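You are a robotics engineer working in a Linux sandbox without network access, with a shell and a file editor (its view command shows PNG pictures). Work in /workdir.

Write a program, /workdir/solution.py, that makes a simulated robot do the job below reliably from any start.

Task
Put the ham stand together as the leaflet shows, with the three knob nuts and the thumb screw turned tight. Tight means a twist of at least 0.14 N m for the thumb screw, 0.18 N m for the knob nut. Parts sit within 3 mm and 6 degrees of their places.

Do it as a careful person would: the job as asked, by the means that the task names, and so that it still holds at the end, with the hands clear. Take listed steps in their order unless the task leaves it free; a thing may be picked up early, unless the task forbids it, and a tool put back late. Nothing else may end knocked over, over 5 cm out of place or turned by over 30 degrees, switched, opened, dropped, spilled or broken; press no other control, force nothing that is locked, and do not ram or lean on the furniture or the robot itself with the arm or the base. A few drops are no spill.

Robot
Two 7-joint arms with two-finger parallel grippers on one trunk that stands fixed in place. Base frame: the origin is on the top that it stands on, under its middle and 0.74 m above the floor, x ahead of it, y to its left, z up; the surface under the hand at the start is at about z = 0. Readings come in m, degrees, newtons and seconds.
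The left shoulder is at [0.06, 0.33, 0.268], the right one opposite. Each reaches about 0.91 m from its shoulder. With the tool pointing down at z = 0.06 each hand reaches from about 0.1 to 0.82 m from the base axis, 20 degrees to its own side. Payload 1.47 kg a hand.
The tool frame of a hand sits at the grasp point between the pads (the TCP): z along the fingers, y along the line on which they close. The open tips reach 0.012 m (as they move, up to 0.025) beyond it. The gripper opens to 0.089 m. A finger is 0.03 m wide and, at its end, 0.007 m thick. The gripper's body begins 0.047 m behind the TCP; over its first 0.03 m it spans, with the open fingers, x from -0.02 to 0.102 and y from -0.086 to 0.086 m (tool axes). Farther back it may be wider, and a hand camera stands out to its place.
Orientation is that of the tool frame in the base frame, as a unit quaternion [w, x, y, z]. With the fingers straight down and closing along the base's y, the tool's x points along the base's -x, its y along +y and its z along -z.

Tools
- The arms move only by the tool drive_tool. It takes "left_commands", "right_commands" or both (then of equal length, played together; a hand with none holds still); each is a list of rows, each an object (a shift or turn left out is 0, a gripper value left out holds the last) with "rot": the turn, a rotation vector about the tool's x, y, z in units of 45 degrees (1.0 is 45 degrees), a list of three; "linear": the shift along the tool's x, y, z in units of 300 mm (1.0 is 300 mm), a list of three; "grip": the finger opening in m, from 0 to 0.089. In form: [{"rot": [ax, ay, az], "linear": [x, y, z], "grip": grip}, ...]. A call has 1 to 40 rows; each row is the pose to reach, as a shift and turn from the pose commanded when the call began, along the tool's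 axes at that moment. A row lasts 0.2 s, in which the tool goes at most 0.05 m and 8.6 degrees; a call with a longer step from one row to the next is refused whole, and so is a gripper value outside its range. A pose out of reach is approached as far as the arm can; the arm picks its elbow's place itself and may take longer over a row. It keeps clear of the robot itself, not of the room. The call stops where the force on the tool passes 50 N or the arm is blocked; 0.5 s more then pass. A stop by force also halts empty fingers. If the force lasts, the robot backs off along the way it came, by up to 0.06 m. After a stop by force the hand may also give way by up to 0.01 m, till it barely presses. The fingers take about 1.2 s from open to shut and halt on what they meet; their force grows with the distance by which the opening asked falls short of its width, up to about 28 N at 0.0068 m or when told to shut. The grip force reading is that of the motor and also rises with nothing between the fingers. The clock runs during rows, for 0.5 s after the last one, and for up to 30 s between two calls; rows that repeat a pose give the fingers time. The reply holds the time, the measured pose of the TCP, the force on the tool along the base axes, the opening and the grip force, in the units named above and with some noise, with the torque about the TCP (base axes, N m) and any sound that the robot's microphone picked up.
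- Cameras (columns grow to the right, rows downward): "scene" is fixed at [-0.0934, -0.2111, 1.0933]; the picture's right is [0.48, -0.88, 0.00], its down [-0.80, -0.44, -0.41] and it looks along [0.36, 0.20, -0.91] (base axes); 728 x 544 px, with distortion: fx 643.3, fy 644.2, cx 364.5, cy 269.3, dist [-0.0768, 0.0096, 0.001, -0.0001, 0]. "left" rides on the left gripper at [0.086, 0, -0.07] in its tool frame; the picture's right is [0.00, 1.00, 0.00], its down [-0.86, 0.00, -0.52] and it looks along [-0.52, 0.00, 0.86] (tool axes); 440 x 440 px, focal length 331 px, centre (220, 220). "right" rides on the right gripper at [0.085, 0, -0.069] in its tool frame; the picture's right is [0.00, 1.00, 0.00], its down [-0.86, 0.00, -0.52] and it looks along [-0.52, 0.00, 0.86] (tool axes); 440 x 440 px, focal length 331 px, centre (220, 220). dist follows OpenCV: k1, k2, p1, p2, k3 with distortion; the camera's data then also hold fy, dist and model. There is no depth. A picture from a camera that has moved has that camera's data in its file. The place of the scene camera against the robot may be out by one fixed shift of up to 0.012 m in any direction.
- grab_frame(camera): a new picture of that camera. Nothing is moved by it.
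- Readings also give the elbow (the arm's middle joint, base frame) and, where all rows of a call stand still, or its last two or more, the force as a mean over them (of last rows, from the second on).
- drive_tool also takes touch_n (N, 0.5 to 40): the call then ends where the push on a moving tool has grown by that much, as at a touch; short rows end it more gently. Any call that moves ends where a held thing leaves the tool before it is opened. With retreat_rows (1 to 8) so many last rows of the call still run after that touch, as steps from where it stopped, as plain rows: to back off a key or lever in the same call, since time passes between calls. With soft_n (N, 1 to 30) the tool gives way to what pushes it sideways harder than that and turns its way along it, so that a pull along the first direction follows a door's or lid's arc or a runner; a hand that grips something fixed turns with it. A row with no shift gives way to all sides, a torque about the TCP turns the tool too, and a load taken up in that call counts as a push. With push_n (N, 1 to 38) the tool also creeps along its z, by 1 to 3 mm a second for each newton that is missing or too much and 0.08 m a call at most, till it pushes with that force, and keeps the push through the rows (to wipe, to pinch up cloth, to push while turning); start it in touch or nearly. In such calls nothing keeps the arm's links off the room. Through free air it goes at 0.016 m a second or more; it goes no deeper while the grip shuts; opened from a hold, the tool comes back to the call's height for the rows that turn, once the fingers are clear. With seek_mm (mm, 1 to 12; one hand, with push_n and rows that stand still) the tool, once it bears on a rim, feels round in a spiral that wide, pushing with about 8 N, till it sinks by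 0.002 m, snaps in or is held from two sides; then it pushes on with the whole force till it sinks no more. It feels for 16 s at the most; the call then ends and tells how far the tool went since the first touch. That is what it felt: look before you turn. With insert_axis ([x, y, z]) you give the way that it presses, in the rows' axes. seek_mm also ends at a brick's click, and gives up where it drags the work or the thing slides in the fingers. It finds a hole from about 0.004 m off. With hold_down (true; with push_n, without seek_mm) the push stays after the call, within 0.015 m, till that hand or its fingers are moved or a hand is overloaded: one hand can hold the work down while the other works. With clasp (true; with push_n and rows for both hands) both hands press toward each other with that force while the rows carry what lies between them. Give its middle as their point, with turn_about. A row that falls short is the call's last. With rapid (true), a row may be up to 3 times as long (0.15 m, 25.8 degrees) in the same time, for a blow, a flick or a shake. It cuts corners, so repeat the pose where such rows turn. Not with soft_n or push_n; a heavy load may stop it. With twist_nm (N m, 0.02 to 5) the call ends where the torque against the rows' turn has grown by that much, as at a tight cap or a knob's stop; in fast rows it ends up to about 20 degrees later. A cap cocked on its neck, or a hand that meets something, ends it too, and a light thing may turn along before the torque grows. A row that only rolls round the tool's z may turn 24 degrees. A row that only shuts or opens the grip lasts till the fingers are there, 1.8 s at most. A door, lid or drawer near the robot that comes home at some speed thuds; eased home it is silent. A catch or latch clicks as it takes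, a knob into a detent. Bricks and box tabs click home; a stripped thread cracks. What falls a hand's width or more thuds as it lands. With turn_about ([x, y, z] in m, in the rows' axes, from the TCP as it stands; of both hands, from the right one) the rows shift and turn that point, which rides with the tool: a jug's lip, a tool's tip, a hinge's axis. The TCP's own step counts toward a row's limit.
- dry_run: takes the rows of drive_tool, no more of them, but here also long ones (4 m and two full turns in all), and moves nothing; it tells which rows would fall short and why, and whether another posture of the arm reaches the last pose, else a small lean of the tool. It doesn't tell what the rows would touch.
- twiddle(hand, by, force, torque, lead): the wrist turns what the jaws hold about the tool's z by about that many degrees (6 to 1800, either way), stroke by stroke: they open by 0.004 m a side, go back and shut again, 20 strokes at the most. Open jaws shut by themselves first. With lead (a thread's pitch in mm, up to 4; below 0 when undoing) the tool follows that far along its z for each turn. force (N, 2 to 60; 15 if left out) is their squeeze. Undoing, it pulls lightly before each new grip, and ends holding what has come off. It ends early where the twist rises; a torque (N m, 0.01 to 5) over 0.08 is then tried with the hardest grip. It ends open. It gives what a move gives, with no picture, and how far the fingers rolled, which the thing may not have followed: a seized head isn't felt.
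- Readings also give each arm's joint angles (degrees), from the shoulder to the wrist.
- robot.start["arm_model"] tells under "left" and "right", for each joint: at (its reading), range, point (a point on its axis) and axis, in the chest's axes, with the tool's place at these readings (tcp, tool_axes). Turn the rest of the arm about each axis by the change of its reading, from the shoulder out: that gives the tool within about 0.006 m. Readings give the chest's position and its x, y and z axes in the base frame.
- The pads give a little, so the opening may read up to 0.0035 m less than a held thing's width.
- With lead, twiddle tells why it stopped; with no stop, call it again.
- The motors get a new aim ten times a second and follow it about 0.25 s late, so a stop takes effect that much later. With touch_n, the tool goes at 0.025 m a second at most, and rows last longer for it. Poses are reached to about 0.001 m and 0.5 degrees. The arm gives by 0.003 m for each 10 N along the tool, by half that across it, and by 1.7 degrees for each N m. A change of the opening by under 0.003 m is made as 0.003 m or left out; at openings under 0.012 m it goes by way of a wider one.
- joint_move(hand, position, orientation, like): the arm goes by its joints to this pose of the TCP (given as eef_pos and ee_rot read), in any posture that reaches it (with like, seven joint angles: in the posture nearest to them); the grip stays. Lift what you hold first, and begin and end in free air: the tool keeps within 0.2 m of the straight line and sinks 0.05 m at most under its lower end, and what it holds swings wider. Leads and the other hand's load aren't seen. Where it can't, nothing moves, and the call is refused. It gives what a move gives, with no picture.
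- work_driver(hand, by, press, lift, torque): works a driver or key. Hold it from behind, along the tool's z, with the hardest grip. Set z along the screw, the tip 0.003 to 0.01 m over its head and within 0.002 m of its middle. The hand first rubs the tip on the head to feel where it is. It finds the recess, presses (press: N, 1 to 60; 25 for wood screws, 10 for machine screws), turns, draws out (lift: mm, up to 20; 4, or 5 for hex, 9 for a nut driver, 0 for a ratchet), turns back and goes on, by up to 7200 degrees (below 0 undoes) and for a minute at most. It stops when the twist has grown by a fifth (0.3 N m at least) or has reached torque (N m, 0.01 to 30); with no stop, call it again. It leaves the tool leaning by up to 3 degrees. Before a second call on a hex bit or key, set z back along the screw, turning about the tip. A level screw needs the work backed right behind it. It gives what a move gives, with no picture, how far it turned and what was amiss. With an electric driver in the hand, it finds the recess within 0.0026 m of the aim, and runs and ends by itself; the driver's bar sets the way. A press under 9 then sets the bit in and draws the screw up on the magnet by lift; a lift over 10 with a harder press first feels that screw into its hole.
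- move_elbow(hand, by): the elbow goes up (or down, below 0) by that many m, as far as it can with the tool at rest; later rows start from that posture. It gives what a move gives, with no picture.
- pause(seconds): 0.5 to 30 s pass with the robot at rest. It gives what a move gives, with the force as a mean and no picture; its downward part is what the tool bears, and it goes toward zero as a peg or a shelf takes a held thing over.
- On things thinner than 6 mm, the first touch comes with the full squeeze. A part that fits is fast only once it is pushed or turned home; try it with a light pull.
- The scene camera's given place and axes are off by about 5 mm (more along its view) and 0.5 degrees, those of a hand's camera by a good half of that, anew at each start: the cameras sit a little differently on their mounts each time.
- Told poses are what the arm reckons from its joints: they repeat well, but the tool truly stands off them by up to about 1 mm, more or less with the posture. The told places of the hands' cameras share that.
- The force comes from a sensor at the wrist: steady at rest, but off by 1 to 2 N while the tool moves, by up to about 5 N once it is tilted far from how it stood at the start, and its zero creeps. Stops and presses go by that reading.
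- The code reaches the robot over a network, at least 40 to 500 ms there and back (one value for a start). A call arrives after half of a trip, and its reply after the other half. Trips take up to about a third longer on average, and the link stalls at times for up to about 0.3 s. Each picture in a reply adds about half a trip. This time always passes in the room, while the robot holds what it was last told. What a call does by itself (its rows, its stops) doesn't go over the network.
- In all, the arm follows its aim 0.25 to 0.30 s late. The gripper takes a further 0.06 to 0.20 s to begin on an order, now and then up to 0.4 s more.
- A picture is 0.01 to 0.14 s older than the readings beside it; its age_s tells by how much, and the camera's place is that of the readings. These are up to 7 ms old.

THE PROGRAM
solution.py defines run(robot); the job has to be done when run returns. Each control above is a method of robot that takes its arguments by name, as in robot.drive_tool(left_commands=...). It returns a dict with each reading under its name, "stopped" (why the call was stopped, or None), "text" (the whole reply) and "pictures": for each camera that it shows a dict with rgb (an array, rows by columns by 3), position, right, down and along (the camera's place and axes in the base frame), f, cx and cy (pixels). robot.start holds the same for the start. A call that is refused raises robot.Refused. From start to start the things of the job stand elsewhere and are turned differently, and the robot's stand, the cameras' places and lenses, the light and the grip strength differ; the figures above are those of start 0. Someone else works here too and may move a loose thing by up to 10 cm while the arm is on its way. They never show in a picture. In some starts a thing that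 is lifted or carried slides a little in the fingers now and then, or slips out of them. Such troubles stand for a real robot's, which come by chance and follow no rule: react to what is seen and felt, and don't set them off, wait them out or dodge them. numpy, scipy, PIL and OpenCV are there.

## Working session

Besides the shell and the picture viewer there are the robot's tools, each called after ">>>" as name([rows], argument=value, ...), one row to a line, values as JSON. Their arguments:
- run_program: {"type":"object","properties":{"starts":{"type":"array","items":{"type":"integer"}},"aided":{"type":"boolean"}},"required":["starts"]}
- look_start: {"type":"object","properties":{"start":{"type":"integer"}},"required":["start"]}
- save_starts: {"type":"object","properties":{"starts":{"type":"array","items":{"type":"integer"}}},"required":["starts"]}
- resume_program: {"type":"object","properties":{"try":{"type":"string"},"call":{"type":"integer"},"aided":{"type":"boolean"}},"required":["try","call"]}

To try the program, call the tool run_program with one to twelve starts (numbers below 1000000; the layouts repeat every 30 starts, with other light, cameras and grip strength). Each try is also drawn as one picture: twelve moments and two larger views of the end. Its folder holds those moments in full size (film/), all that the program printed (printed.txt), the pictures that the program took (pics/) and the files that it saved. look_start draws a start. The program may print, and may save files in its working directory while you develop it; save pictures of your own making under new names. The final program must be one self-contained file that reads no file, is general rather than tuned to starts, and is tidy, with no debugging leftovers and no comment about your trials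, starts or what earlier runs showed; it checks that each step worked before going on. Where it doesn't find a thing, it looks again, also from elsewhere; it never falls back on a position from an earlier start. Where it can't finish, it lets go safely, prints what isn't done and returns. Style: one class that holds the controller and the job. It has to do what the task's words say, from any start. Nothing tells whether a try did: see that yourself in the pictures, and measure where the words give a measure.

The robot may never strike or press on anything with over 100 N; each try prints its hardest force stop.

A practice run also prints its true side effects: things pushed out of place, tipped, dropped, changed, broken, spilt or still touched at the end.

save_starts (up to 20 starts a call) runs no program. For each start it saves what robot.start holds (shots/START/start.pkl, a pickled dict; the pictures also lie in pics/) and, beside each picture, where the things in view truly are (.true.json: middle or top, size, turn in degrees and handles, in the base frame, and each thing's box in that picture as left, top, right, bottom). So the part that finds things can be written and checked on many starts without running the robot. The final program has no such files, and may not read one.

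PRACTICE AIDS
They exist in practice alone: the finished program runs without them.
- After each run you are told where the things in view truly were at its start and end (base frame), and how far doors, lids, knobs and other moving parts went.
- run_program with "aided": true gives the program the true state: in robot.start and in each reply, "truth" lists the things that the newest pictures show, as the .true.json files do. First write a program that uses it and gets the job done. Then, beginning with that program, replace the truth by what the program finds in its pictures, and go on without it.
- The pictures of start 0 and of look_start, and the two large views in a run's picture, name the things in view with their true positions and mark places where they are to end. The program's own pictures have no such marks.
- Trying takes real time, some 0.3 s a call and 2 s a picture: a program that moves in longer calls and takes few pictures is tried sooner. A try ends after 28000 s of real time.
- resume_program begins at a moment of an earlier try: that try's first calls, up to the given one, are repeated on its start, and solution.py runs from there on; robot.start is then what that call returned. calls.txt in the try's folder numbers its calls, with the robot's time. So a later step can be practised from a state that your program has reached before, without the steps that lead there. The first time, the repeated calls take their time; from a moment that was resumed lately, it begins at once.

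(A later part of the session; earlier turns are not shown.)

```bash
cd /workdir; wc -l src/*.py; cat src/d_arms.py
```

```text
   85 src/a_geometry.py
  200 src/b_shapes.py
  366 src/c_vision.py
  198 src/d_arms.py
  715 src/e_job.py
 1564 total
# --------------------------------------------------------------------------------- arms and grips

WIDEST = 0.089
DOWN = turn(y=180)


def arm_from(model, chest):
    axes, points = unit(np.array(model["axis"])), np.array(model["point"]) + chest
    twists = np.zeros((7, 4, 4))
    twists[:, :3, :3], twists[:, :3, 3] = np.cross(np.eye(3), axes[:, None]), np.cross(points, axes)
    return Record(at=np.array(model["at"]), limits=np.array(model["range"]), axes=axes, points=points, twists=twists,
                  home=frame(model["tool_axes"], np.array(model["tcp"]) + chest), shoulder=points[0],
                  span=np.linalg.norm(points[3] - points[1]) + np.linalg.norm(points[5] - points[3]))


def forward(arm, joints):
    """For rows of joint angles: the tool's poses, and a point on each joint's axis with its direction."""
    angles = np.radians(joints - arm.at).T[..., None, None]
    steps = EYE + np.sin(angles) * arm.twists[:, None] + (1 - np.cos(angles)) * (arm.twists @ arm.twists)[:, None]
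    chain = np.stack(list(itertools.accumulate(steps, np.matmul)), 1)
    return (chain[:, -1] @ arm.home, (chain[..., :3, :3] @ arm.points[..., None])[..., 0] + chain[..., :3, 3],
            (chain[..., :3, :3] @ arm.axes[..., None])[..., 0])


def postures(arm, poses):
    """Elbow-up joint angles for these tool poses, and how much strain each means (infinite: out of reach)."""
    wrists = poses[:, :3, 3] - 0.25 * poses[:, :3, 2] - arm.shoulder
    joints = np.tile([0.0, -20, 0, 100, 0, 80, 0], (len(poses), 1))
    joints[:, 0] = np.degrees(np.arctan2(wrists[:, 1], wrists[:, 0])) * arm.axes[0, 2]
    roll = inverse(forward(arm, joints)[0]) @ poses
    sense = arm.axes[6] @ arm.home[:3, 2]
    joints[:, 6] = sense * np.degrees(np.arctan2(roll[:, 1, 0] - roll[:, 0, 1], roll[:, 0, 0] + roll[:, 1, 1]))
    free = [0, 1, 3, 4, 5, 6]
    for _ in range(14):
        tools, points, axes = forward(arm, joints)
        error = np.hstack([poses[:, :3, 3] - tools[:, :3, 3], 0.15 * np.cross(tools[:, :3, :3], poses[:, :3, :3], axis=1).sum(2)])
        slopes = np.dstack([np.cross(axes, tools[:, None, :3, 3] - points), 0.3 * axes])[:, free]
        step = np.linalg.solve(slopes @ slopes.transpose(0, 2, 1) + 1e-4 * np.eye(6), slopes @ error[..., None])[..., 0]
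        joints[:, free] += np.degrees(step * np.minimum(1, 0.4 / (np.abs(step).max(1, keepdims=True) + 1e-9)))
    joints[:, 6] = (joints[:, 6] + 180) % 360 - 180
    slack = np.minimum(joints - arm.limits[:, 0], arm.limits[:, 1] - joints) - (15, 5, 0, 2, 15, 8, 15)
    stretch = arm.span - 0.006 - np.linalg.norm(points[:, 5] - arm.shoulder, axis=1)
    strain = np.exp(-np.abs(slack.min(1)) / 10) + np.exp(-np.abs(stretch) / 0.02) + (joints[:, 4] / 90) ** 2
    fine = (np.linalg.norm(error, axis=1) < 5e-4) & (slack.min(1) > 0) & (stretch > 0) & (joints[:, 5] > 10)
    return joints, np.where(fine, strain, np.inf)


@functools.lru_cache(maxsize=64)
def hand_balls(width, opening):
    """Balls (middle and radius, in the tool frame) that cover a hand which works between these two openings."""
    inner, tip = opening / 2 / MM, finger_reach(width) / MM
    elbow_y, elbow_z = np.array(knuckle(opening)) / MM
    side = [(x, inner + 3.8, tip - z, 3.8) for x in (-11.5, -4, 4, 11.5) for z in (3.8, 11)]
    side += [(x, inner + 7, tip - z, 7) for x in (-9, 0, 9) for z in (18, 28, 38)]
    side += [(x, y, z, 11) for x in (-6, 6) for y, z in ((inner + 14, tip - 48), (inner + 21, tip - 60), (elbow_y, elbow_z))]
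    side += [(0, (elbow_y + 35) / 2, (elbow_z - 90) / 2, 17), (0, 27, -71, 25), (0, 22, -100, 31), (0, 10, -132, 40)]
    middle = [(0, 0, -71, 25), (0, 0, -165, 50), (0, 0, -205, 50), (0, 0, -250, 52), (-42, 0, -91, 21), (-42, 0, -110, 21),
              (92, 0, -81, 21), (71, 0, -98, 11), (54, 0, -113, 11)]
    return np.vstack([side, np.array(side) * (1, -1, 1, 1), middle]) * MM


def box_distance(thing, points):
    """How far these points are from the box round a thing."""
    local = moved(inverse(thing.pose), points)
    return np.linalg.norm(local - np.clip(local, thing.shape.corners.min(0), thing.shape.corners.max(0)), axis=-1)


def clearance(arm, joints, balls, things):
    """For each posture, the least room between the arm, with these balls on its tool, and the things or the table."""
    tools, points, _ = forward(arm, joints)
    forearm = points[:, None, 3] + np.linspace(0, 1, 7)[:, None] * (points[:, 5] - points[:, 3])[:, None]
    centres = np.concatenate([balls[:, :3] @ tools[:, :3, :3].transpose(0, 2, 1) + tools[:, None, :3, 3], forearm], 1)
    radii = np.broadcast_to(np.r_[balls[:, 3], 0.07, 0.075, 0.075, 0.07, 0.06, 0.055, 0.055], centres.shape[:2])
    room = np.minimum(centres[..., 2] - radii + 0.004, 0.04)
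    for thing in things:
        boxed = box_distance(thing, centres) - radii
        near = boxed < room
        closer = depth_outside(thing.shape.planes, moved(inverse(thing.pose), centres[near])).min(1) - radii[near]
        room[near] = np.minimum(room[near], np.maximum(boxed[near], closer))
    return room.min(1)


def effort(arm, poses, balls, things, margin):
    """For each tool pose, what speaks against it: the arm's strain and a lack of room (infinite: it can't be)."""
    joints, costs = postures(arm, poses)
    reached = np.isfinite(costs)
    if reached.any():
        room = clearance(arm, joints[reached], balls, things)
        costs[reached] += np.where(room > margin, 2 * np.exp(-room.clip(margin) / 0.006), np.inf)
    return costs


def hold(point, across, width, depth, dislike=0.0):
    """The grips that close across a point of a part, from every side; the fingertips go past it by depth."""
    point, width, across = np.array(point) * MM, width * MM, unit(np.array(across, float))
    down = unit(across * across[2] - (0, 0, 1))
    middle = frame([np.cross(across, down), across, down], point)
    return [Record(pose=middle @ turn(y=pitch) @ turn(z=roll) @ shift(z=depth * MM - finger_reach(width)), point=point,
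                   width=width, dislike=dislike) for pitch in range(0, 360, 15) for roll in (0, 180)]


def knob_holds(height, width):
    return [grip for across in circle(2, sides=24)[:12] for depth, dislike in ((5, 0.0), (0, 0.5))
            for grip in hold((0, 0, height), (*across, 0), width, depth, dislike)]


X, Y = (1, 0, 0), (0, 1, 0)
GRIPS = {
    "board": hold((60, 0, 35), X, 48, 5),
    "column": hold((0, 0, 70), X, 30, 13) + hold((0, 0, 70), Y, 30, 13) + hold((0, 0, 70), Y, 30, 4, 0.5),
    "block": [grip for x in (-25, 0, 35) for depth in (6, 0) for grip in hold((x, 0, 11), Y, 50, depth, 0.5 * (depth == 0) + abs(x + 25) / 200)],
    "cradle": hold((0, 0, 28), X, 44, 6) + hold((0, 0, 28), X, 44, 0, 0.5)
    + [grip for x in (-13, 13) for side in (-1, 1) for grip in hold((x, side * 44.5, 56.2), (0, -side * 0.675, 0.738), 4, 9, 1.5)],
    "arm": [grip for across in (X, Y) for depth in (14, 3) for grip in hold((0, 0, 111), across, 22, depth, 0.5 * (depth < 14))],
    "hoop": hold((0, 0, 108), X, 22, 10) + hold((0, 0, 69.5), Y, 78, 4, 1.0),
    "dish": hold((0, 0, 18), X, 55.6, 6) + [grip for side in (-1, 1) for grip in hold((side * 26.7, 0, 18), X, 2.3, 6, 0.3)
                                            + hold((0, side * 53.7, 18), Y, 2.3, 6, 0.6)],
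    "nut": knob_holds(12, 31),
    "screw": knob_holds(31, 32),
}


def opening_for(width):
    return min(width + 0.016, WIDEST)


@functools.lru_cache(maxsize=None)
def grips_of(kind):
    """The grips of a kind that the open hand can slide onto."""
    def free(grip):
        balls = np.vstack([hand_balls(grip.width, opening_for(grip.width)) - (0, 0, back, 0) for back in (0, 0.015, 0.03, 0.05)])
        return (depth_outside(SHAPES[kind].planes, moved(grip.pose, balls[:, :3])).min(1) > balls[:, 3] + MM).all()
    return [grip for grip in GRIPS[kind] if free(grip)]


def squared_up(grip, tool):
    """The grip that results when the fingers close on a part from this tool pose, given in the part's frame."""
    across = grip.pose[:3, 1]
    pose = shift(*grip.point) @ turn(*np.degrees(np.cross(tool[:3, 1], across))) @ shift(*-grip.point) @ tool
    return Record(**{**vars(grip), "pose": shift(*across * (across @ (grip.point - pose[:3, 3]))) @ pose})


def longest_run(costs, most):
    """The start and length of the longest stretch of finite costs round a circle, and the cheapest of those."""
    twice = np.r_[costs, costs]
    for length in range(most, 0, -1):
        sums = [twice[start:start + length].mean() for start in range(len(costs))]
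        if np.isfinite(min(sums)):
            return int(np.argmin(sums)), length
    return 0, 0


def lean(poses):
    """How far these tool poses are from pointing straight down, in degrees."""
    return np.degrees(np.arccos(np.clip(-poses[..., 2, 2], -1, 1)))


def line(start, end, stride=0.045, swing=8.0):
    """Rows that lead straight from one pose to another."""
    distance, angle = apart(start, end)
    return between(start, end, max(1, math.ceil(distance / stride), math.ceil(angle / swing)))


def sweep(arm, start, end):
    """Rows that lead from one posture to another by the joints."""
    fine = forward(arm, np.linspace(start, end, 21))[0]
    longest = max(max(distance / 0.044, angle / 7.8) for distance, angle in map(apart, fine, fine[1:]))
    return list(forward(arm, np.linspace(start, end, math.ceil(20 * longest + 1e-6) + 1)[1:])[0])


def raised(arm, pose, height):
    """The pose lifted to a height, and drawn in or out as far as the arm needs; None if it can't get there."""
    rise, inward = height - pose[2, 3], unit(np.r_[arm.shoulder[:2] - pose[:2, 3], 0])
    if rise < MM:
        return pose
    choices = np.array([shift(*inward * pull * rise + (0, 0, rise)) @ pose for pull in (0, 0.3, 0.6, 1, -0.5)])
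    return next(iter(choices[np.isfinite(postures(arm, choices)[1])]), None)


def route(arm, start, goal, balls, things):
    """The rows of the best way between two poses: straight up, over by the joints, and straight down."""
    best, least = [], np.inf
    for height in sorted({0.0, start[2, 3], goal[2, 3], *np.arange(0.12, 0.56, 0.04)}):
        first, last = raised(arm, start, height), raised(arm, goal, height)
        if first is None or last is None:
            continue
        poses = [start, *line(start, first), *sweep(arm, *postures(arm, np.array([first, last]))[0]), *line(last, goal)]
        rows = [row for before, row in zip(poses, poses[1:]) if not np.allclose(row, before, atol=1e-4)] or [goal]
        if len(rows) > least:
            break
        fine = np.array([start, *[pose for pair in zip([start, *rows], rows) for pose in between(*pair, 2)]])
        room = clearance(arm, postures(arm, fine)[0], balls, things)
        gone = np.r_[0, np.cumsum(np.linalg.norm(np.diff(fine[:, :3, 3], axis=0), axis=1))]
        wanted = np.minimum(0.025, np.minimum(room[0] + 0.15 * gone, room[-1] + 0.15 * (gone[-1] - gone)) - 0.002)
        cost = len(rows) + 3000 * max(0.0, (wanted - room).max())
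        if cost < least and (room > np.minimum(wanted, 0.008) - 0.002).all():
            best, least = rows, cost
    return best
```

```bash
cd /workdir; cat src/e_job.py | head -520
```

```text
# ---------------------------------------------------------------------------------------- the job

def leaflet_step(name, kind, on, seat, entry, twist=0.0):
    """The part sits at seat in the frame of what it is on, entry below where the two first meet. A knob has a least twist."""
    return Record(name=name, kind=kind, on=on, seat=shift(*np.array(seat) * MM), entry=entry * MM, twist=twist)


STEPS = (leaflet_step("column", "column", "board", (-135, 0, 26), 17),
         leaflet_step("first knob nut", "nut", "board", (*STUDS[0], 31), 12, 0.2),
         leaflet_step("second knob nut", "nut", "board", (*STUDS[1], 31), 12, 0.2),
         leaflet_step("cradle block", "block", "board", (90, 0, 26), 32),
         leaflet_step("third knob nut", "nut", "board", (*STUDS[2], 46), 12, 0.2),
         leaflet_step("swivel cradle", "cradle", "cradle block", (45, 0, 2), 18),
         leaflet_step("square arm", "arm", "column", (0, 0, 5), 80),
         leaflet_step("hoop", "hoop", "square arm", (0, 0, 99), 26),
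         leaflet_step("thumb screw", "screw", "hoop", (0, 0, 98), 16, 0.16),
         leaflet_step("drip dish", "dish", "board", (-45, 0, 20), 6))
RACK = {"arm": shift(-0.05, 0, 0.004) @ turn(z=90), "hoop": shift(0.035, 0, 0.006) @ turn(z=90)}
SEARCH_ORDER = ("column", "hoop", "block", "dish", "cradle", "arm", "screw", "nut")
OUTLOOKS = ((0.42, (-60, -25, 10, 45)), (0.32, (-80, -40, 0, 40, 80)), (0.5, (-45, -10, 25, 60)))  # reach, bearings
PITCH = 1.25 * MM
NOTCH = 7.5  # degrees between the poses of a turning stroke
HOVER = 0.08  # how far back from a grip the hand first looks at the part
LIFT = 0.05
SQUEEZE = 0.011  # by how much the opening asked for falls short of a gripped width
PLAY = 4.5  # degrees by which the square arm can turn in the column, either way
TRIES = 10


def destination(poses, rise, stroke=0):
    """Poses that would all do for a part, with the room wanted above them and for turning it on to the next ones."""
    return Record(poses=np.array(poses), rise=rise, stroke=stroke)


class HamStand:
    """Finds the parts and mounts them in the leaflet's order. One hand works while the other is parked."""

    def __init__(self, robot):
        self.robot, self.state = robot, robot.start
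        chest = np.array(self.state["chest position"])
        self.arms = {hand: arm_from(self.state["arm_model"][hand], chest) for hand in HANDS}
        self.cameras = {hand: Record(mount=inverse(self.tool(hand)) @ picture_pose(self.state["pictures"][hand]), error=EYE)
                        for hand in HANDS}
        self.own = [thing_at("pole", EYE)] + [thing_at("mount", shift(*arm.shoulder[:2])) for arm in self.arms.values()]
        self.aside = {hand: shift(*arm.shoulder[:2]) @ turn(z=140 * np.sign(arm.shoulder[1])) for hand, arm in self.arms.items()}
        self.fixtures, self.loose, self.mounted = [], [], {}
        self.hand, self.held, self.outline = "right", None, None
        self.balked, self.margin = [], 0.002

    # ------------------------------------------------------------------------------ what is where

    def things(self, *but):
        """Everything but what the hand holds."""
        everything = [*self.own, *self.fixtures, *self.mounted.values(), *self.loose]
        return [thing for thing in everything if all(thing is not one for one in (self.held, *but))]

    def parked(self, hand):
        """The other arm, as it stands while this hand works."""
        return [thing_at("limb", pose) for other, pose in self.aside.items() if other != hand]

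    def parts(self, kind):
        return [part for part in self.loose if part.kind == kind]

    def note(self, thing, pose):
        """Notes a thing's new pose; what is mounted goes along with the board."""
        change = pose @ inverse(thing.pose)
        for one in self.mounted.values() if thing.kind == "board" else [thing]:
            one.pose = change @ one.pose

    def seat(self, step):
        return self.mounted[step.on].pose @ step.seat

    def seats(self, step):
        """The poses in which the step's part sits right, in the tightening sense."""
        turns = 24 if step.twist else SHAPES[step.kind].turns
        poses = [self.seat(step) @ turn(z=-360 * k / turns) for k in range(turns)]
        return destination(poses, step.entry + LIFT, 2 if step.twist else 0)

    def assume(self, step, height=0.0):
        """Notes a step's part as being so far over its seat; a knob keeps its turn."""
        part, seat = self.mounted[step.name], self.seat(step)
        part.pose = seat @ shift(z=height) @ turn(z=heading(inverse(seat) @ part.pose) if step.twist else 0)

    # ------------------------------------------------------------------------------------- moving

    def tool(self, hand=None):
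        hand = hand or self.hand
        w, x, y, z = self.state[hand + "_ee_rot"]
        return frame(Rotation.from_quat([x, y, z, w]).as_matrix().T, self.state[hand + "_eef_pos"])

    def reading(self, name):
        return np.array(self.state[f"{self.hand}_{name}"])

    def call(self, control, **arguments):
        """Runs one of the robot's controls, and keeps track of what the hand holds."""
        self.state = getattr(self.robot, control)(**arguments)
        if self.held:
            self.note(self.held, self.tool() @ inverse(self.held.grip.pose))
            if self.reading("width") < self.held.grip.width - 0.007:
                part, self.held = self.held, None
                part.lost = True
                raise RuntimeError(f"the {part.kind} slipped out of the fingers")

    def drive(self, poses, openings=(), **options):
        """Leads the working hand through these poses, a row each. Tells why it stopped early, if it did."""
        base, waiting = self.tool(), list(itertools.zip_longest(poses, openings))
        while waiting:
            rows = []
            for pose, opening in itertools.takewhile(lambda row: apart(base, row[0])[1] < 172, waiting[:40]):
                change = inverse(base) @ pose
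                rows.append({"rot": (rotation_vector(change) / 45).tolist(), "linear": (change[:3, 3] / 0.3).tolist()})
                if opening is not None:
                    rows[-1]["grip"] = float(opening)
            self.call("drive_tool", **{self.hand + "_commands": rows}, **options)
            if self.state["stopped"]:
                return self.state["stopped"]
            base, waiting = waiting[len(rows) - 1][0], waiting[len(rows):]
        return None

    def go(self, poses, goal, opening=None):
        """Moves through free air towards a goal. A hand that falls short goes back a little, and shuns that goal."""
        way = [self.tool(), *poses]
        stopped = self.drive([*poses, poses[-1]], [opening])
        gaps = [np.dot(apart(self.tool(), pose), (1, 0.002)) for pose in way]
        if stopped or gaps[-1] > 0.012:
            self.balked.append((self.hand, goal))
            back = way[np.argmin(gaps)::-1][:4]
            self.drive(line(self.tool(), back[0]) + back[1:])
            raise RuntimeError(f"the {self.hand} hand fell short of a pose: {stopped or 'out of reach'}")

    def move(self, pose, stride=0.03):
        self.go(line(self.tool(), pose, stride), pose)

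    def feel(self, pose, force, stride=0.005):
        """Goes slowly and straight to a pose. Tells whether it touched something on the way."""
        return bool(self.drive(line(self.tool(), pose, stride) + [pose], touch_n=force))

    def fingers(self, opening):
        self.drive([self.tool()], [opening])

    def balls(self, opening=None):
        """The balls that cover the working hand and what it holds."""
        width = round(float(self.reading("width")), 3)
        balls = np.vstack([hand_balls(one, one) for one in {width, opening or width}])
        if self.held:
            edges = self.held.shape.edges[:, :3]
            points = moved(inverse(self.held.grip.pose), edges[::max(1, len(edges) // 60)])
            balls = np.vstack([balls, np.c_[points, np.full(len(points), 0.003)]])
        return balls

    def repose(self, pose):
        """Goes by the joints to a pose, into the elbow-up posture that all planning takes for granted, if the robot can."""
        x, y, z, w = Rotation.from_matrix(pose[:3, :3]).as_quat().tolist()
        with contextlib.suppress(self.robot.Refused):
            self.call("joint_move", hand=self.hand, position=pose[:3, 3].tolist(), orientation=[w, x, y, z],
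                      like=postures(self.arms[self.hand], pose[None])[0][0].tolist())

    def travel(self, goal, opening=None):
        """Goes to a pose round all that is in the way, and raises the elbow again wherever it has strayed."""
        arm, things = self.arms[self.hand], self.things() + self.parked(self.hand)
        rows = route(arm, self.tool(), goal, self.balls(opening), things)
        if not rows:
            self.balked.append((self.hand, goal))
            raise RuntimeError(f"there is no free way for the {self.hand} hand")
        for leg in np.array_split(rows, math.ceil(len(rows) / 18)):
            self.go(leg, goal, opening)
            change = np.linspace(self.reading("joint angles"), postures(arm, leg[-1:])[0][0], 7)
            if abs(change[0, 2]) > 25 and clearance(arm, change, self.balls(), things).min() > 0.012:
                self.repose(leg[-1])

    def outlook(self, reach, bearing):
        """The pose from which the hand sees the table round its shoulder; a bearing above 0 is outward."""
        shoulder = self.arms[self.hand].shoulder
        eye = shift(*shoulder[:2], 0.55) @ turn(z=bearing * np.sign(shoulder[1])) @ shift(reach)
        return eye @ turn(z=180) @ turn(y=23) @ DOWN @ shift(*-self.cameras[self.hand].mount[:3, 3])

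    def park(self):
        self.travel(self.aside[self.hand] @ shift(0.55, 0, 0.35) @ turn(z=180) @ DOWN)

    def take_turn(self, hand):
        if hand != self.hand:
            self.park()
            self.hand = hand

    def unfold(self):
        """Leaves the right arm parked, and the left one over the table."""
        self.repose(self.outlook(0.42, 45))
        self.take_turn("left")
        self.repose(self.outlook(0.42, -25))

    # ------------------------------------------------------------------------------------ looking

    def look(self):
        picture = self.robot.grab_frame(camera=self.hand)["pictures"][self.hand]
        view = new_view(picture, self.cameras[self.hand], self.reading("eef_pos"), float(self.reading("width")))
        if self.held:
            view.riders.append(thing_at(self.held.kind, view.tool @ inverse(self.held.grip.pose)))
        return view

    def survey(self):
        """Finds everything on the table anew, and looks again from elsewhere while something is missing."""
        views = []
        for reach, bearings in OUTLOOKS:
            for hand in sorted(HANDS, key=lambda one: one != self.hand):
                order = bearings if hand == self.hand else bearings[::-1]
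                self.take_turn(hand)
                for bearing in order:
                    self.travel(self.outlook(reach, bearing), WIDEST)
                    views.append(self.look())
            if self.take_stock(views):
                return
        if "board" not in self.mounted or self.mounted["board"].lost:
            raise RuntimeError("the board is not to be seen")

    def take_stock(self, views):
        """Lists what these views show. Tells whether nothing is missing."""
        by_camera = [[view for view in views if view.camera is camera] for camera in self.cameras.values()]
        uncalibrated = [own for own in by_camera if own[0].camera.error is EYE]
        for own in by_camera:
            own[0].camera.table = table_light(own)
        self.outline = table_outline(table_map(views))
        self.fixtures, self.loose = [], []
        found = searched("board", views, self.own, self.outline)
        if not found:
            return False
        board = self.mounted.setdefault("board", found)
        self.note(board, found.pose)
        for kind in ("leaflet", "tray", "rack"):
            self.fixtures += filter(None, [searched(kind, views, self.things(), self.outline)])
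        for own in uncalibrated:
            calibrate(own, [board, *self.fixtures])
        wanted = [step.kind for step in STEPS if step.name not in self.mounted]
        self.loose = [part for part in self.racked(views) if part.kind in wanted]
        for kind in SEARCH_ORDER:
            for _ in range(wanted.count(kind) - len(self.parts(kind))):
                self.loose += filter(None, [searched(kind, views, self.things(), self.outline)])
        for own in uncalibrated:
            calibrate(own, [board, *self.fixtures, *self.loose])
        for thing in [board, *self.fixtures, *self.loose]:
            fit = fitted(thing, views, self.things(), spread(3, 3, 1, 0.3, 0.3, 2))
            self.note(thing, settled(fit, self.things(thing), 0.003 if thing.kind in GRIPS else 1.0))
            thing.lost = False
        return len(self.loose) == len(wanted) and len(self.fixtures) == 3

    def racked(self, views):
        """The parts that stand in the rack, whichever way round it is."""
        ways = [[]]
        for rack, flip in itertools.product([thing for thing in self.fixtures if thing.kind == "rack"], (0, 180)):
            guesses = [thing_at(kind, rack.pose @ turn(z=flip) @ slot, sunk=0.03) for kind, slot in RACK.items()]
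            fits = [fitted(guess, views, self.things(), spread(3, 3, 1, 0.5, 0.5, 2)) for guess in guesses]
            ways.append([fit for fit in fits if fit.support > 0.6])
        return max(ways, key=lambda fits: sum(fit.support for fit in fits))

    def sighted(self, thing, views, unsure, wider, pivot=None):
        """The thing's pose in these views if they show it about where it should be, else None.

        A pose farther off, within wider, is believed only if it fits clearly better.
        """
        near, far = (fitted(thing, views, self.things(), one, pivot) for one in (unsure, wider))
        fit = far if far.support > max(near.support + 0.06, 0.6) else near
        return fit.pose if fit.support > 0.5 and fit.length > 40 else None

    def resight(self, thing, views, unsure, wider):
        pose = self.sighted(thing, views, unsure, wider)
        if pose is None:
            thing.lost = True
            raise RuntimeError(f"the {thing.kind} is not where it was")
        self.note(thing, pose)

    def sight_turn(self, part, views, yaws):
        """Notes the part as turned by the one of these angles that fits the views best."""
        turned = [thing_at(part.kind, part.pose @ turn(z=yaw)) for yaw in yaws]
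        unsure = spread(0.5, 0.5, 1, 0.3, 0.3, (yaws[1] - yaws[0]) / 3)
        part.pose = max(turned, key=lambda one: fitted(one, views, self.things(part), unsure).support).pose

    def sight_held(self, view):
        """Notes how the held part sits in the fingers. One that isn't seen there is put back where it came from."""
        part, rider = self.held, view.riders[1]
        pivot = view.tool @ shift(*moved(inverse(part.grip.pose), part.grip.point))
        pose = self.sighted(rider, [view], spread(0.7, 0.3, 0.4, 0.3, 0.5, 0.4), spread(4, 0.5, 4, 0.7, 7, 0.7), pivot)
        if pose is None:
            self.put_back()
            raise RuntimeError(f"the {part.kind} is not seen in the fingers")
        rider.pose, part.grip.pose = pose, inverse(pose) @ view.tool
        part.pose = self.tool() @ inverse(part.grip.pose)

    def sight_seat(self, step, views):
        """Notes where the board is, and the part that takes this step's one."""
        board, bearer = self.mounted["board"], self.mounted[step.on]
        self.resight(board, views, spread(1.5, 1.5, 0.2, 0.03, 0.03, 0.5), spread(8, 8, 0.2, 0.03, 0.03, 3))
        if bearer is not board:
            pose = self.sighted(bearer, views, spread(0.7, 0.7, 0.2, 0.5, 0.5, 2), spread(1.5, 1.5, 0.5, 1.5, 1.5, 5))
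            bearer.pose = bearer.pose if pose is None else pose

    def vantage(self, point, height, views=()):
        """A view down on a point from about this height, and from another side than these views; None if there is none."""
        poses = np.array([shift(*point) @ turn(z=yaw) @ DOWN @ shift(slant * height - 0.086, 0, 0.07 - height)
                          for yaw in range(0, 360, 20) for slant in (0.45, 0.8)])
        dislike = [3 * hidden(point[None] + (0, 0, 0.03), eye, self.things())[0]
                   + sum(4 * math.exp(-np.linalg.norm(eye - view.told[:3, 3]) / 0.08) for view in views)
                   for eye in (poses @ self.cameras[self.hand].mount)[:, :3, 3]]
        costs = {hand: self.access(hand, poses, self.balls(), self.things()) + dislike + (hand != self.hand)
                 for hand in ([self.hand] if self.held else HANDS)}
        hand = min(costs, key=lambda one: costs[one].min())
        if not np.isfinite(costs[hand].min()):
            return None
        self.take_turn(hand)
        self.travel(poses[costs[hand].argmin()], None if self.held else WIDEST)
        return self.look()

    def find(self, thing):
        """Finds a thing that isn't where it was: from above that place, else by a new survey."""
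        spot, views = moved(thing.pose, thing.shape.middle) * (1, 1, 0), []
        along = list(self.mounted.values()) if thing.kind == "board" else [thing]
        for _ in range(3):
            views += filter(None, [self.vantage(spot, 0.35 + thing.shape.radius / 2, views)])
            found = len(views) > 1 and searched(thing.kind, views, self.things(*along), self.outline)
            if found:
                self.note(thing, found.pose)
                thing.lost, thing.sunk = False, 0.0
                return
        if self.held:
            self.put_back()
        self.survey()

    # ----------------------------------------------------------------------------------- planning

    def at_a_loss(self, trouble):
        """Ends this go, and lets the next one plan with less caution."""
        self.balked, self.margin = [], max(self.margin - 0.002, -0.004)
        raise RuntimeError(trouble)

    def access(self, hand, poses, balls, things, back=0.0, rise=0.0):
        """What it costs a hand to work at each pose, with room to back off along the tool and to rise."""
        costs, things = np.zeros(len(poses)), things + self.parked(hand)
        stops = [poses, *[shift(z=up) @ poses for up in np.arange(rise, 0.005, -0.02)],
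                 *[poses @ shift(z=-behind) for behind in np.arange(back, 0.005, -0.03)]]
        for tools in stops:
            for pose in [pose for one, pose in self.balked if one == hand]:
                alike = np.einsum("nij,ij->n", tools[:, :3, :3], pose[:3, :3]) > 2.5
                costs[alike & (np.linalg.norm(tools[:, :3, 3] - pose[:3, 3], axis=1) < 0.025)] = np.inf
            live = np.isfinite(costs)
            if live.any():
                costs[live] = np.maximum(costs[live], effort(self.arms[hand], tools[live], balls, things, self.margin))
        return costs

    def handling(self, hand, part, place, grips, most_lean):
        """The cost of each grip on the part at each pose of a place, and the wrist's roll there."""
        tools = place.poses[:, None] @ np.array([grip.pose for grip in grips])
        widths = np.broadcast_to([grip.width for grip in grips], tools.shape[:2])
        costs, rolls = np.where(lean(tools) < most_lean, lean(tools) / 30, np.inf), np.zeros(tools.shape[:2])
        for width in np.unique(widths[np.isfinite(costs)]):
            some, balls = np.isfinite(costs) & (widths == width), hand_balls(width, opening_for(width))
            costs[some] += self.access(hand, tools[some], balls, self.things(part), HOVER, place.rise)
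            rolls[some] = postures(self.arms[hand], tools[some])[0][:, 6]
        return np.max([np.roll(costs, -k, 0) for k in range(place.stroke + 1)], 0), rolls

    def takings(self, hand, part, pose, place, most_lean):
        """The best grips with which a hand can take the part at a pose for this place, with their costs and rolls."""
        grips = [grip for grip in grips_of(part.kind) if abs((pose @ grip.pose)[2, 1]) < 0.35
                 and max(lean(pose @ grip.pose), lean(place.poses @ grip.pose).min()) < most_lean]
        if not grips:
            return []
        costs, rolls = self.handling(hand, part, destination([pose], part.sunk + LIFT), grips, most_lean)
        costs = costs[0] + [grip.dislike + 4 * abs((pose @ grip.pose)[2, 1]) for grip in grips]
        costs += np.abs(rolls[0] - self.state[hand + "_joint angles"][6]) / 800 + 0.2 * (hand != self.hand)
        order = np.argsort(costs + [lean(place.poses @ grip.pose).min() / 30 for grip in grips])
        return [(grips[k], costs[k], rolls[0, k]) for k in order[:max(6, 600 // len(place.poses))] if np.isfinite(costs[k])]

    def plans(self, part, place, pose=None):
        """The ways to bring the part to a place with one grip, the best first: from a pose, or from where it is."""
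        for most_lean in (8, 33, 66):
            found = []
            for hand in HANDS:
                if pose is None and part is self.held:
                    takings = [(part.grip, 0.0, self.reading("joint angles")[6])] * (hand == self.hand)
                else:
                    takings = self.takings(hand, part, part.pose if pose is None else pose, place, most_lean)
                if takings:
                    grips, first_costs, first_rolls = zip(*takings)
                    costs, rolls = self.handling(hand, part, place, grips, most_lean)
                    costs += first_costs + np.abs(rolls - first_rolls) / 800
                    found += [Record(cost=row.min(), hand=hand, grip=grips[row.argmin()], way=k, pose=place.poses[k])
                              for k, row in enumerate(costs) if np.isfinite(row.min())]
            if found:
                return sorted(found, key=lambda plan: plan.cost)
        return []

    def free_spots(self, part, towards):
        """Spots of the table with room for the part, in easy reach of the shoulders nearest to it and to a point."""
        spots = np.array(list(itertools.product(np.arange(0.1, 0.7, 0.03), np.arange(-0.7, 0.7, 0.03), [0.0])))
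        room = [cv2.pointPolygonTest(self.outline.astype(np.float32), (x, y), True) - 0.05 for x, y, _ in spots]
        room = np.min([room, *[box_distance(thing, spots) for thing in self.things(part)]], 0) - part.shape.radius
        costs = np.where(room > 0.012, 0.3 * np.exp(-np.abs(room) / 0.05), np.inf)
        for point in (part.pose[:3, 3], towards):
            shoulder = min((arm.shoulder for arm in self.arms.values()), key=lambda one: np.linalg.norm(one - point))
            costs += 9 * (np.linalg.norm(spots[:, :2] - shoulder[:2], axis=1) - 0.47) ** 2
            costs += 0.1 * np.linalg.norm(spots - point, axis=1)
        chosen = []
        while np.isfinite(costs.min()) and len(chosen) < 5:
            chosen.append(spots[costs.argmin()])
            costs[np.linalg.norm(spots - chosen[-1], axis=1) < 0.08] = np.inf
        return chosen

    def detour(self, part, step):
        """A plan that sets the part down on the table where it can be gripped better."""
        spots, second_best = self.free_spots(part, self.seat(step)[:3, 3]), None
        for rest in sorted(part.shape.rests, key=lambda one: -one[2, 2]) if spots else ():
            turns = part.shape.turns if abs(rest[2, 2]) < 0.99 else 1
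            poses = [shift(*spot) @ turn(z=yaw) @ rest @ turn(z=360 * k / turns)
                     for spot in spots for yaw in range(0, 360, 30) for k in range(turns)]
            for plan in self.plans(part, destination(poses, LIFT))[:12:3]:
                if self.plans(part, self.seats(step), plan.pose):
                    return plan
                second_best = second_best or plan
        if not second_best:
            self.at_a_loss(f"no hand can move the {part.kind}")
        return second_best

    def arc(self, step, seat, things):
        """The hand and the upright poses, in the tightening sense, with which the knob at this seat is best turned."""
        grip = GRIPS[step.kind][0]
        lowest = shift(*moved(seat, grip.point)) @ DOWN @ shift(z=0.005 - finger_reach(grip.width))
        poses = np.array([swung(lowest, seat[:3, 3], -yaw) for yaw in np.arange(0, 360, NOTCH)])
        arcs = []
        for hand in HANDS:
            costs = self.access(hand, poses, hand_balls(grip.width, grip.width + 0.012), things, rise=LIFT)
            start, length = longest_run(np.where(costs < 1.2, costs, np.inf), 22)
            arcs.append((min(length, 13) + 4 * (hand == self.hand and length > 8), hand, np.roll(poses, -start, 0)[:length]))
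        return max(arcs, key=lambda arc: arc[0])[1:]

    def workable(self, pose, stroke):
        """Whether, with the board at this pose, each knob that is left could be turned in strokes of so many degrees."""
        stand = {"board": thing_at("board", pose)}
        around = [thing for thing in self.things(*self.mounted.values()) if thing.kind != "column"]
        for step in STEPS:
            seat = stand[step.on].pose @ step.seat
            if step.twist and step.name not in self.mounted:
                if NOTCH * (len(self.arc(step, seat, [*around, *stand.values()])[1]) - 1) < stroke:
                    return False
            stand[step.name] = thing_at(step.kind, seat)
        return True

    def better_place(self):
        """A plan for the shortest free slide of the board that brings all knobs within easy reach."""
        board = self.mounted["board"]
        rim, around = board.shape.edges[:, :3], self.things(*self.mounted.values())
        slides = itertools.product(range(-90, 91, 10), range(-90, 91, 10), range(-25, 26, 5))
        for x, y, yaw in sorted(slides, key=lambda one: math.hypot(*one[:2], 2 * one[2]) + 99 * (math.hypot(*one[:2]) > 43)):
            pose = board.pose @ shift(x * MM, y * MM) @ turn(z=yaw)
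            swept = np.vstack([moved(one, rim) for one in between(board.pose, pose, 3)[1:]])
            if all(depth_outside(thing.shape.planes, moved(inverse(thing.pose), swept)).min() > 0.008 for thing in around):
                plans = self.workable(pose, 60) and self.plans(board, destination([pose], 0.0))
                if plans:
                    return plans[0]
        return None

    # ----------------------------------------------------------------------------------- handling

    def grasp(self, part, plan):
        """Closes the fingers on the part, looking at it from farther off and from close by on the way."""
        self.take_turn(plan.hand)
        grip, planned = plan.grip, part.pose @ plan.grip.pose
        self.travel(planned @ shift(z=-HOVER), opening_for(grip.width))
        for unsure in (2.0, 1.0):
            self.resight(part, [self.look()], spread(unsure, unsure, 0.15, 0.1, 0.1, 1.5 * unsure), spread(5, 5, 3, 5, 5, 8))
            if apart(planned, part.pose @ grip.pose)[0] > 0.008:
                raise RuntimeError(f"the {part.kind} lies otherwise than was planned for")
            self.move(part.pose @ grip.pose @ shift(z=-0.035))
        if not self.feel(part.pose @ grip.pose, 6):
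            self.fingers(max(0.0, grip.width - SQUEEZE))
            if -0.005 < self.reading("width") - grip.width < 0.004:
                part.grip, part.home, self.held = squared_up(grip, inverse(part.pose) @ self.tool()), part.pose, part
                return
            self.fingers(opening_for(grip.width))
        part.lost = True
        self.move(planned @ shift(z=-HOVER))
        raise RuntimeError(f"the fingers did not get hold of the {part.kind}")

    def pick(self, part, plan):
        """Grips the part and lifts it; out of a socket by feel."""
        self.grasp(part, plan)
        clear = shift(z=part.sunk + LIFT) @ self.tool()
        if part.sunk and self.feel(shift(z=part.sunk) @ self.tool(), 12):
            part.lost = True
            self.release()
            raise RuntimeError(f"the {part.kind} is stuck")
        self.move(clear, 0.015)

    def release(self):
        """Opens the fingers a little and draws the hand back."""
        part, self.held = self.held, None
        self.fingers(min(part.grip.width + 0.012, WIDEST))
        self.move(self.tool() @ shift(z=-HOVER), 0.02)

    def put_down(self, pose):
        """Sets the held part down on the table."""
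        self.travel(shift(z=LIFT) @ pose @ self.held.grip.pose)
        self.sight_held(self.look())
        target = pose @ self.held.grip.pose
        self.move(shift(z=0.006) @ target)
        self.feel(shift(z=-0.006) @ target, 2.5, 0.001)
        self.held.sunk = 0.0
        self.release()

    def put_back(self):
        """Lowers the held part by touch to where it came from, and lets go. It has to be found anew."""
        part = self.held
        self.travel(shift(z=part.sunk + LIFT) @ part.home @ part.grip.pose)
        self.feel(shift(z=-0.003) @ part.home @ part.grip.pose, 3)
        part.lost = True
        self.release()

    def make_room(self):
        """Slides the board, by its long stud and its pin, if a knob would be out of easy reach."""
        board = self.mounted["board"]
        plan = not self.workable(board.pose, 45) and self.better_place()
        if plan:
            self.grasp(board, plan)
            self.drive(line(self.tool(), plan.pose @ board.grip.pose, 0.005, 1.5), touch_n=25)
```

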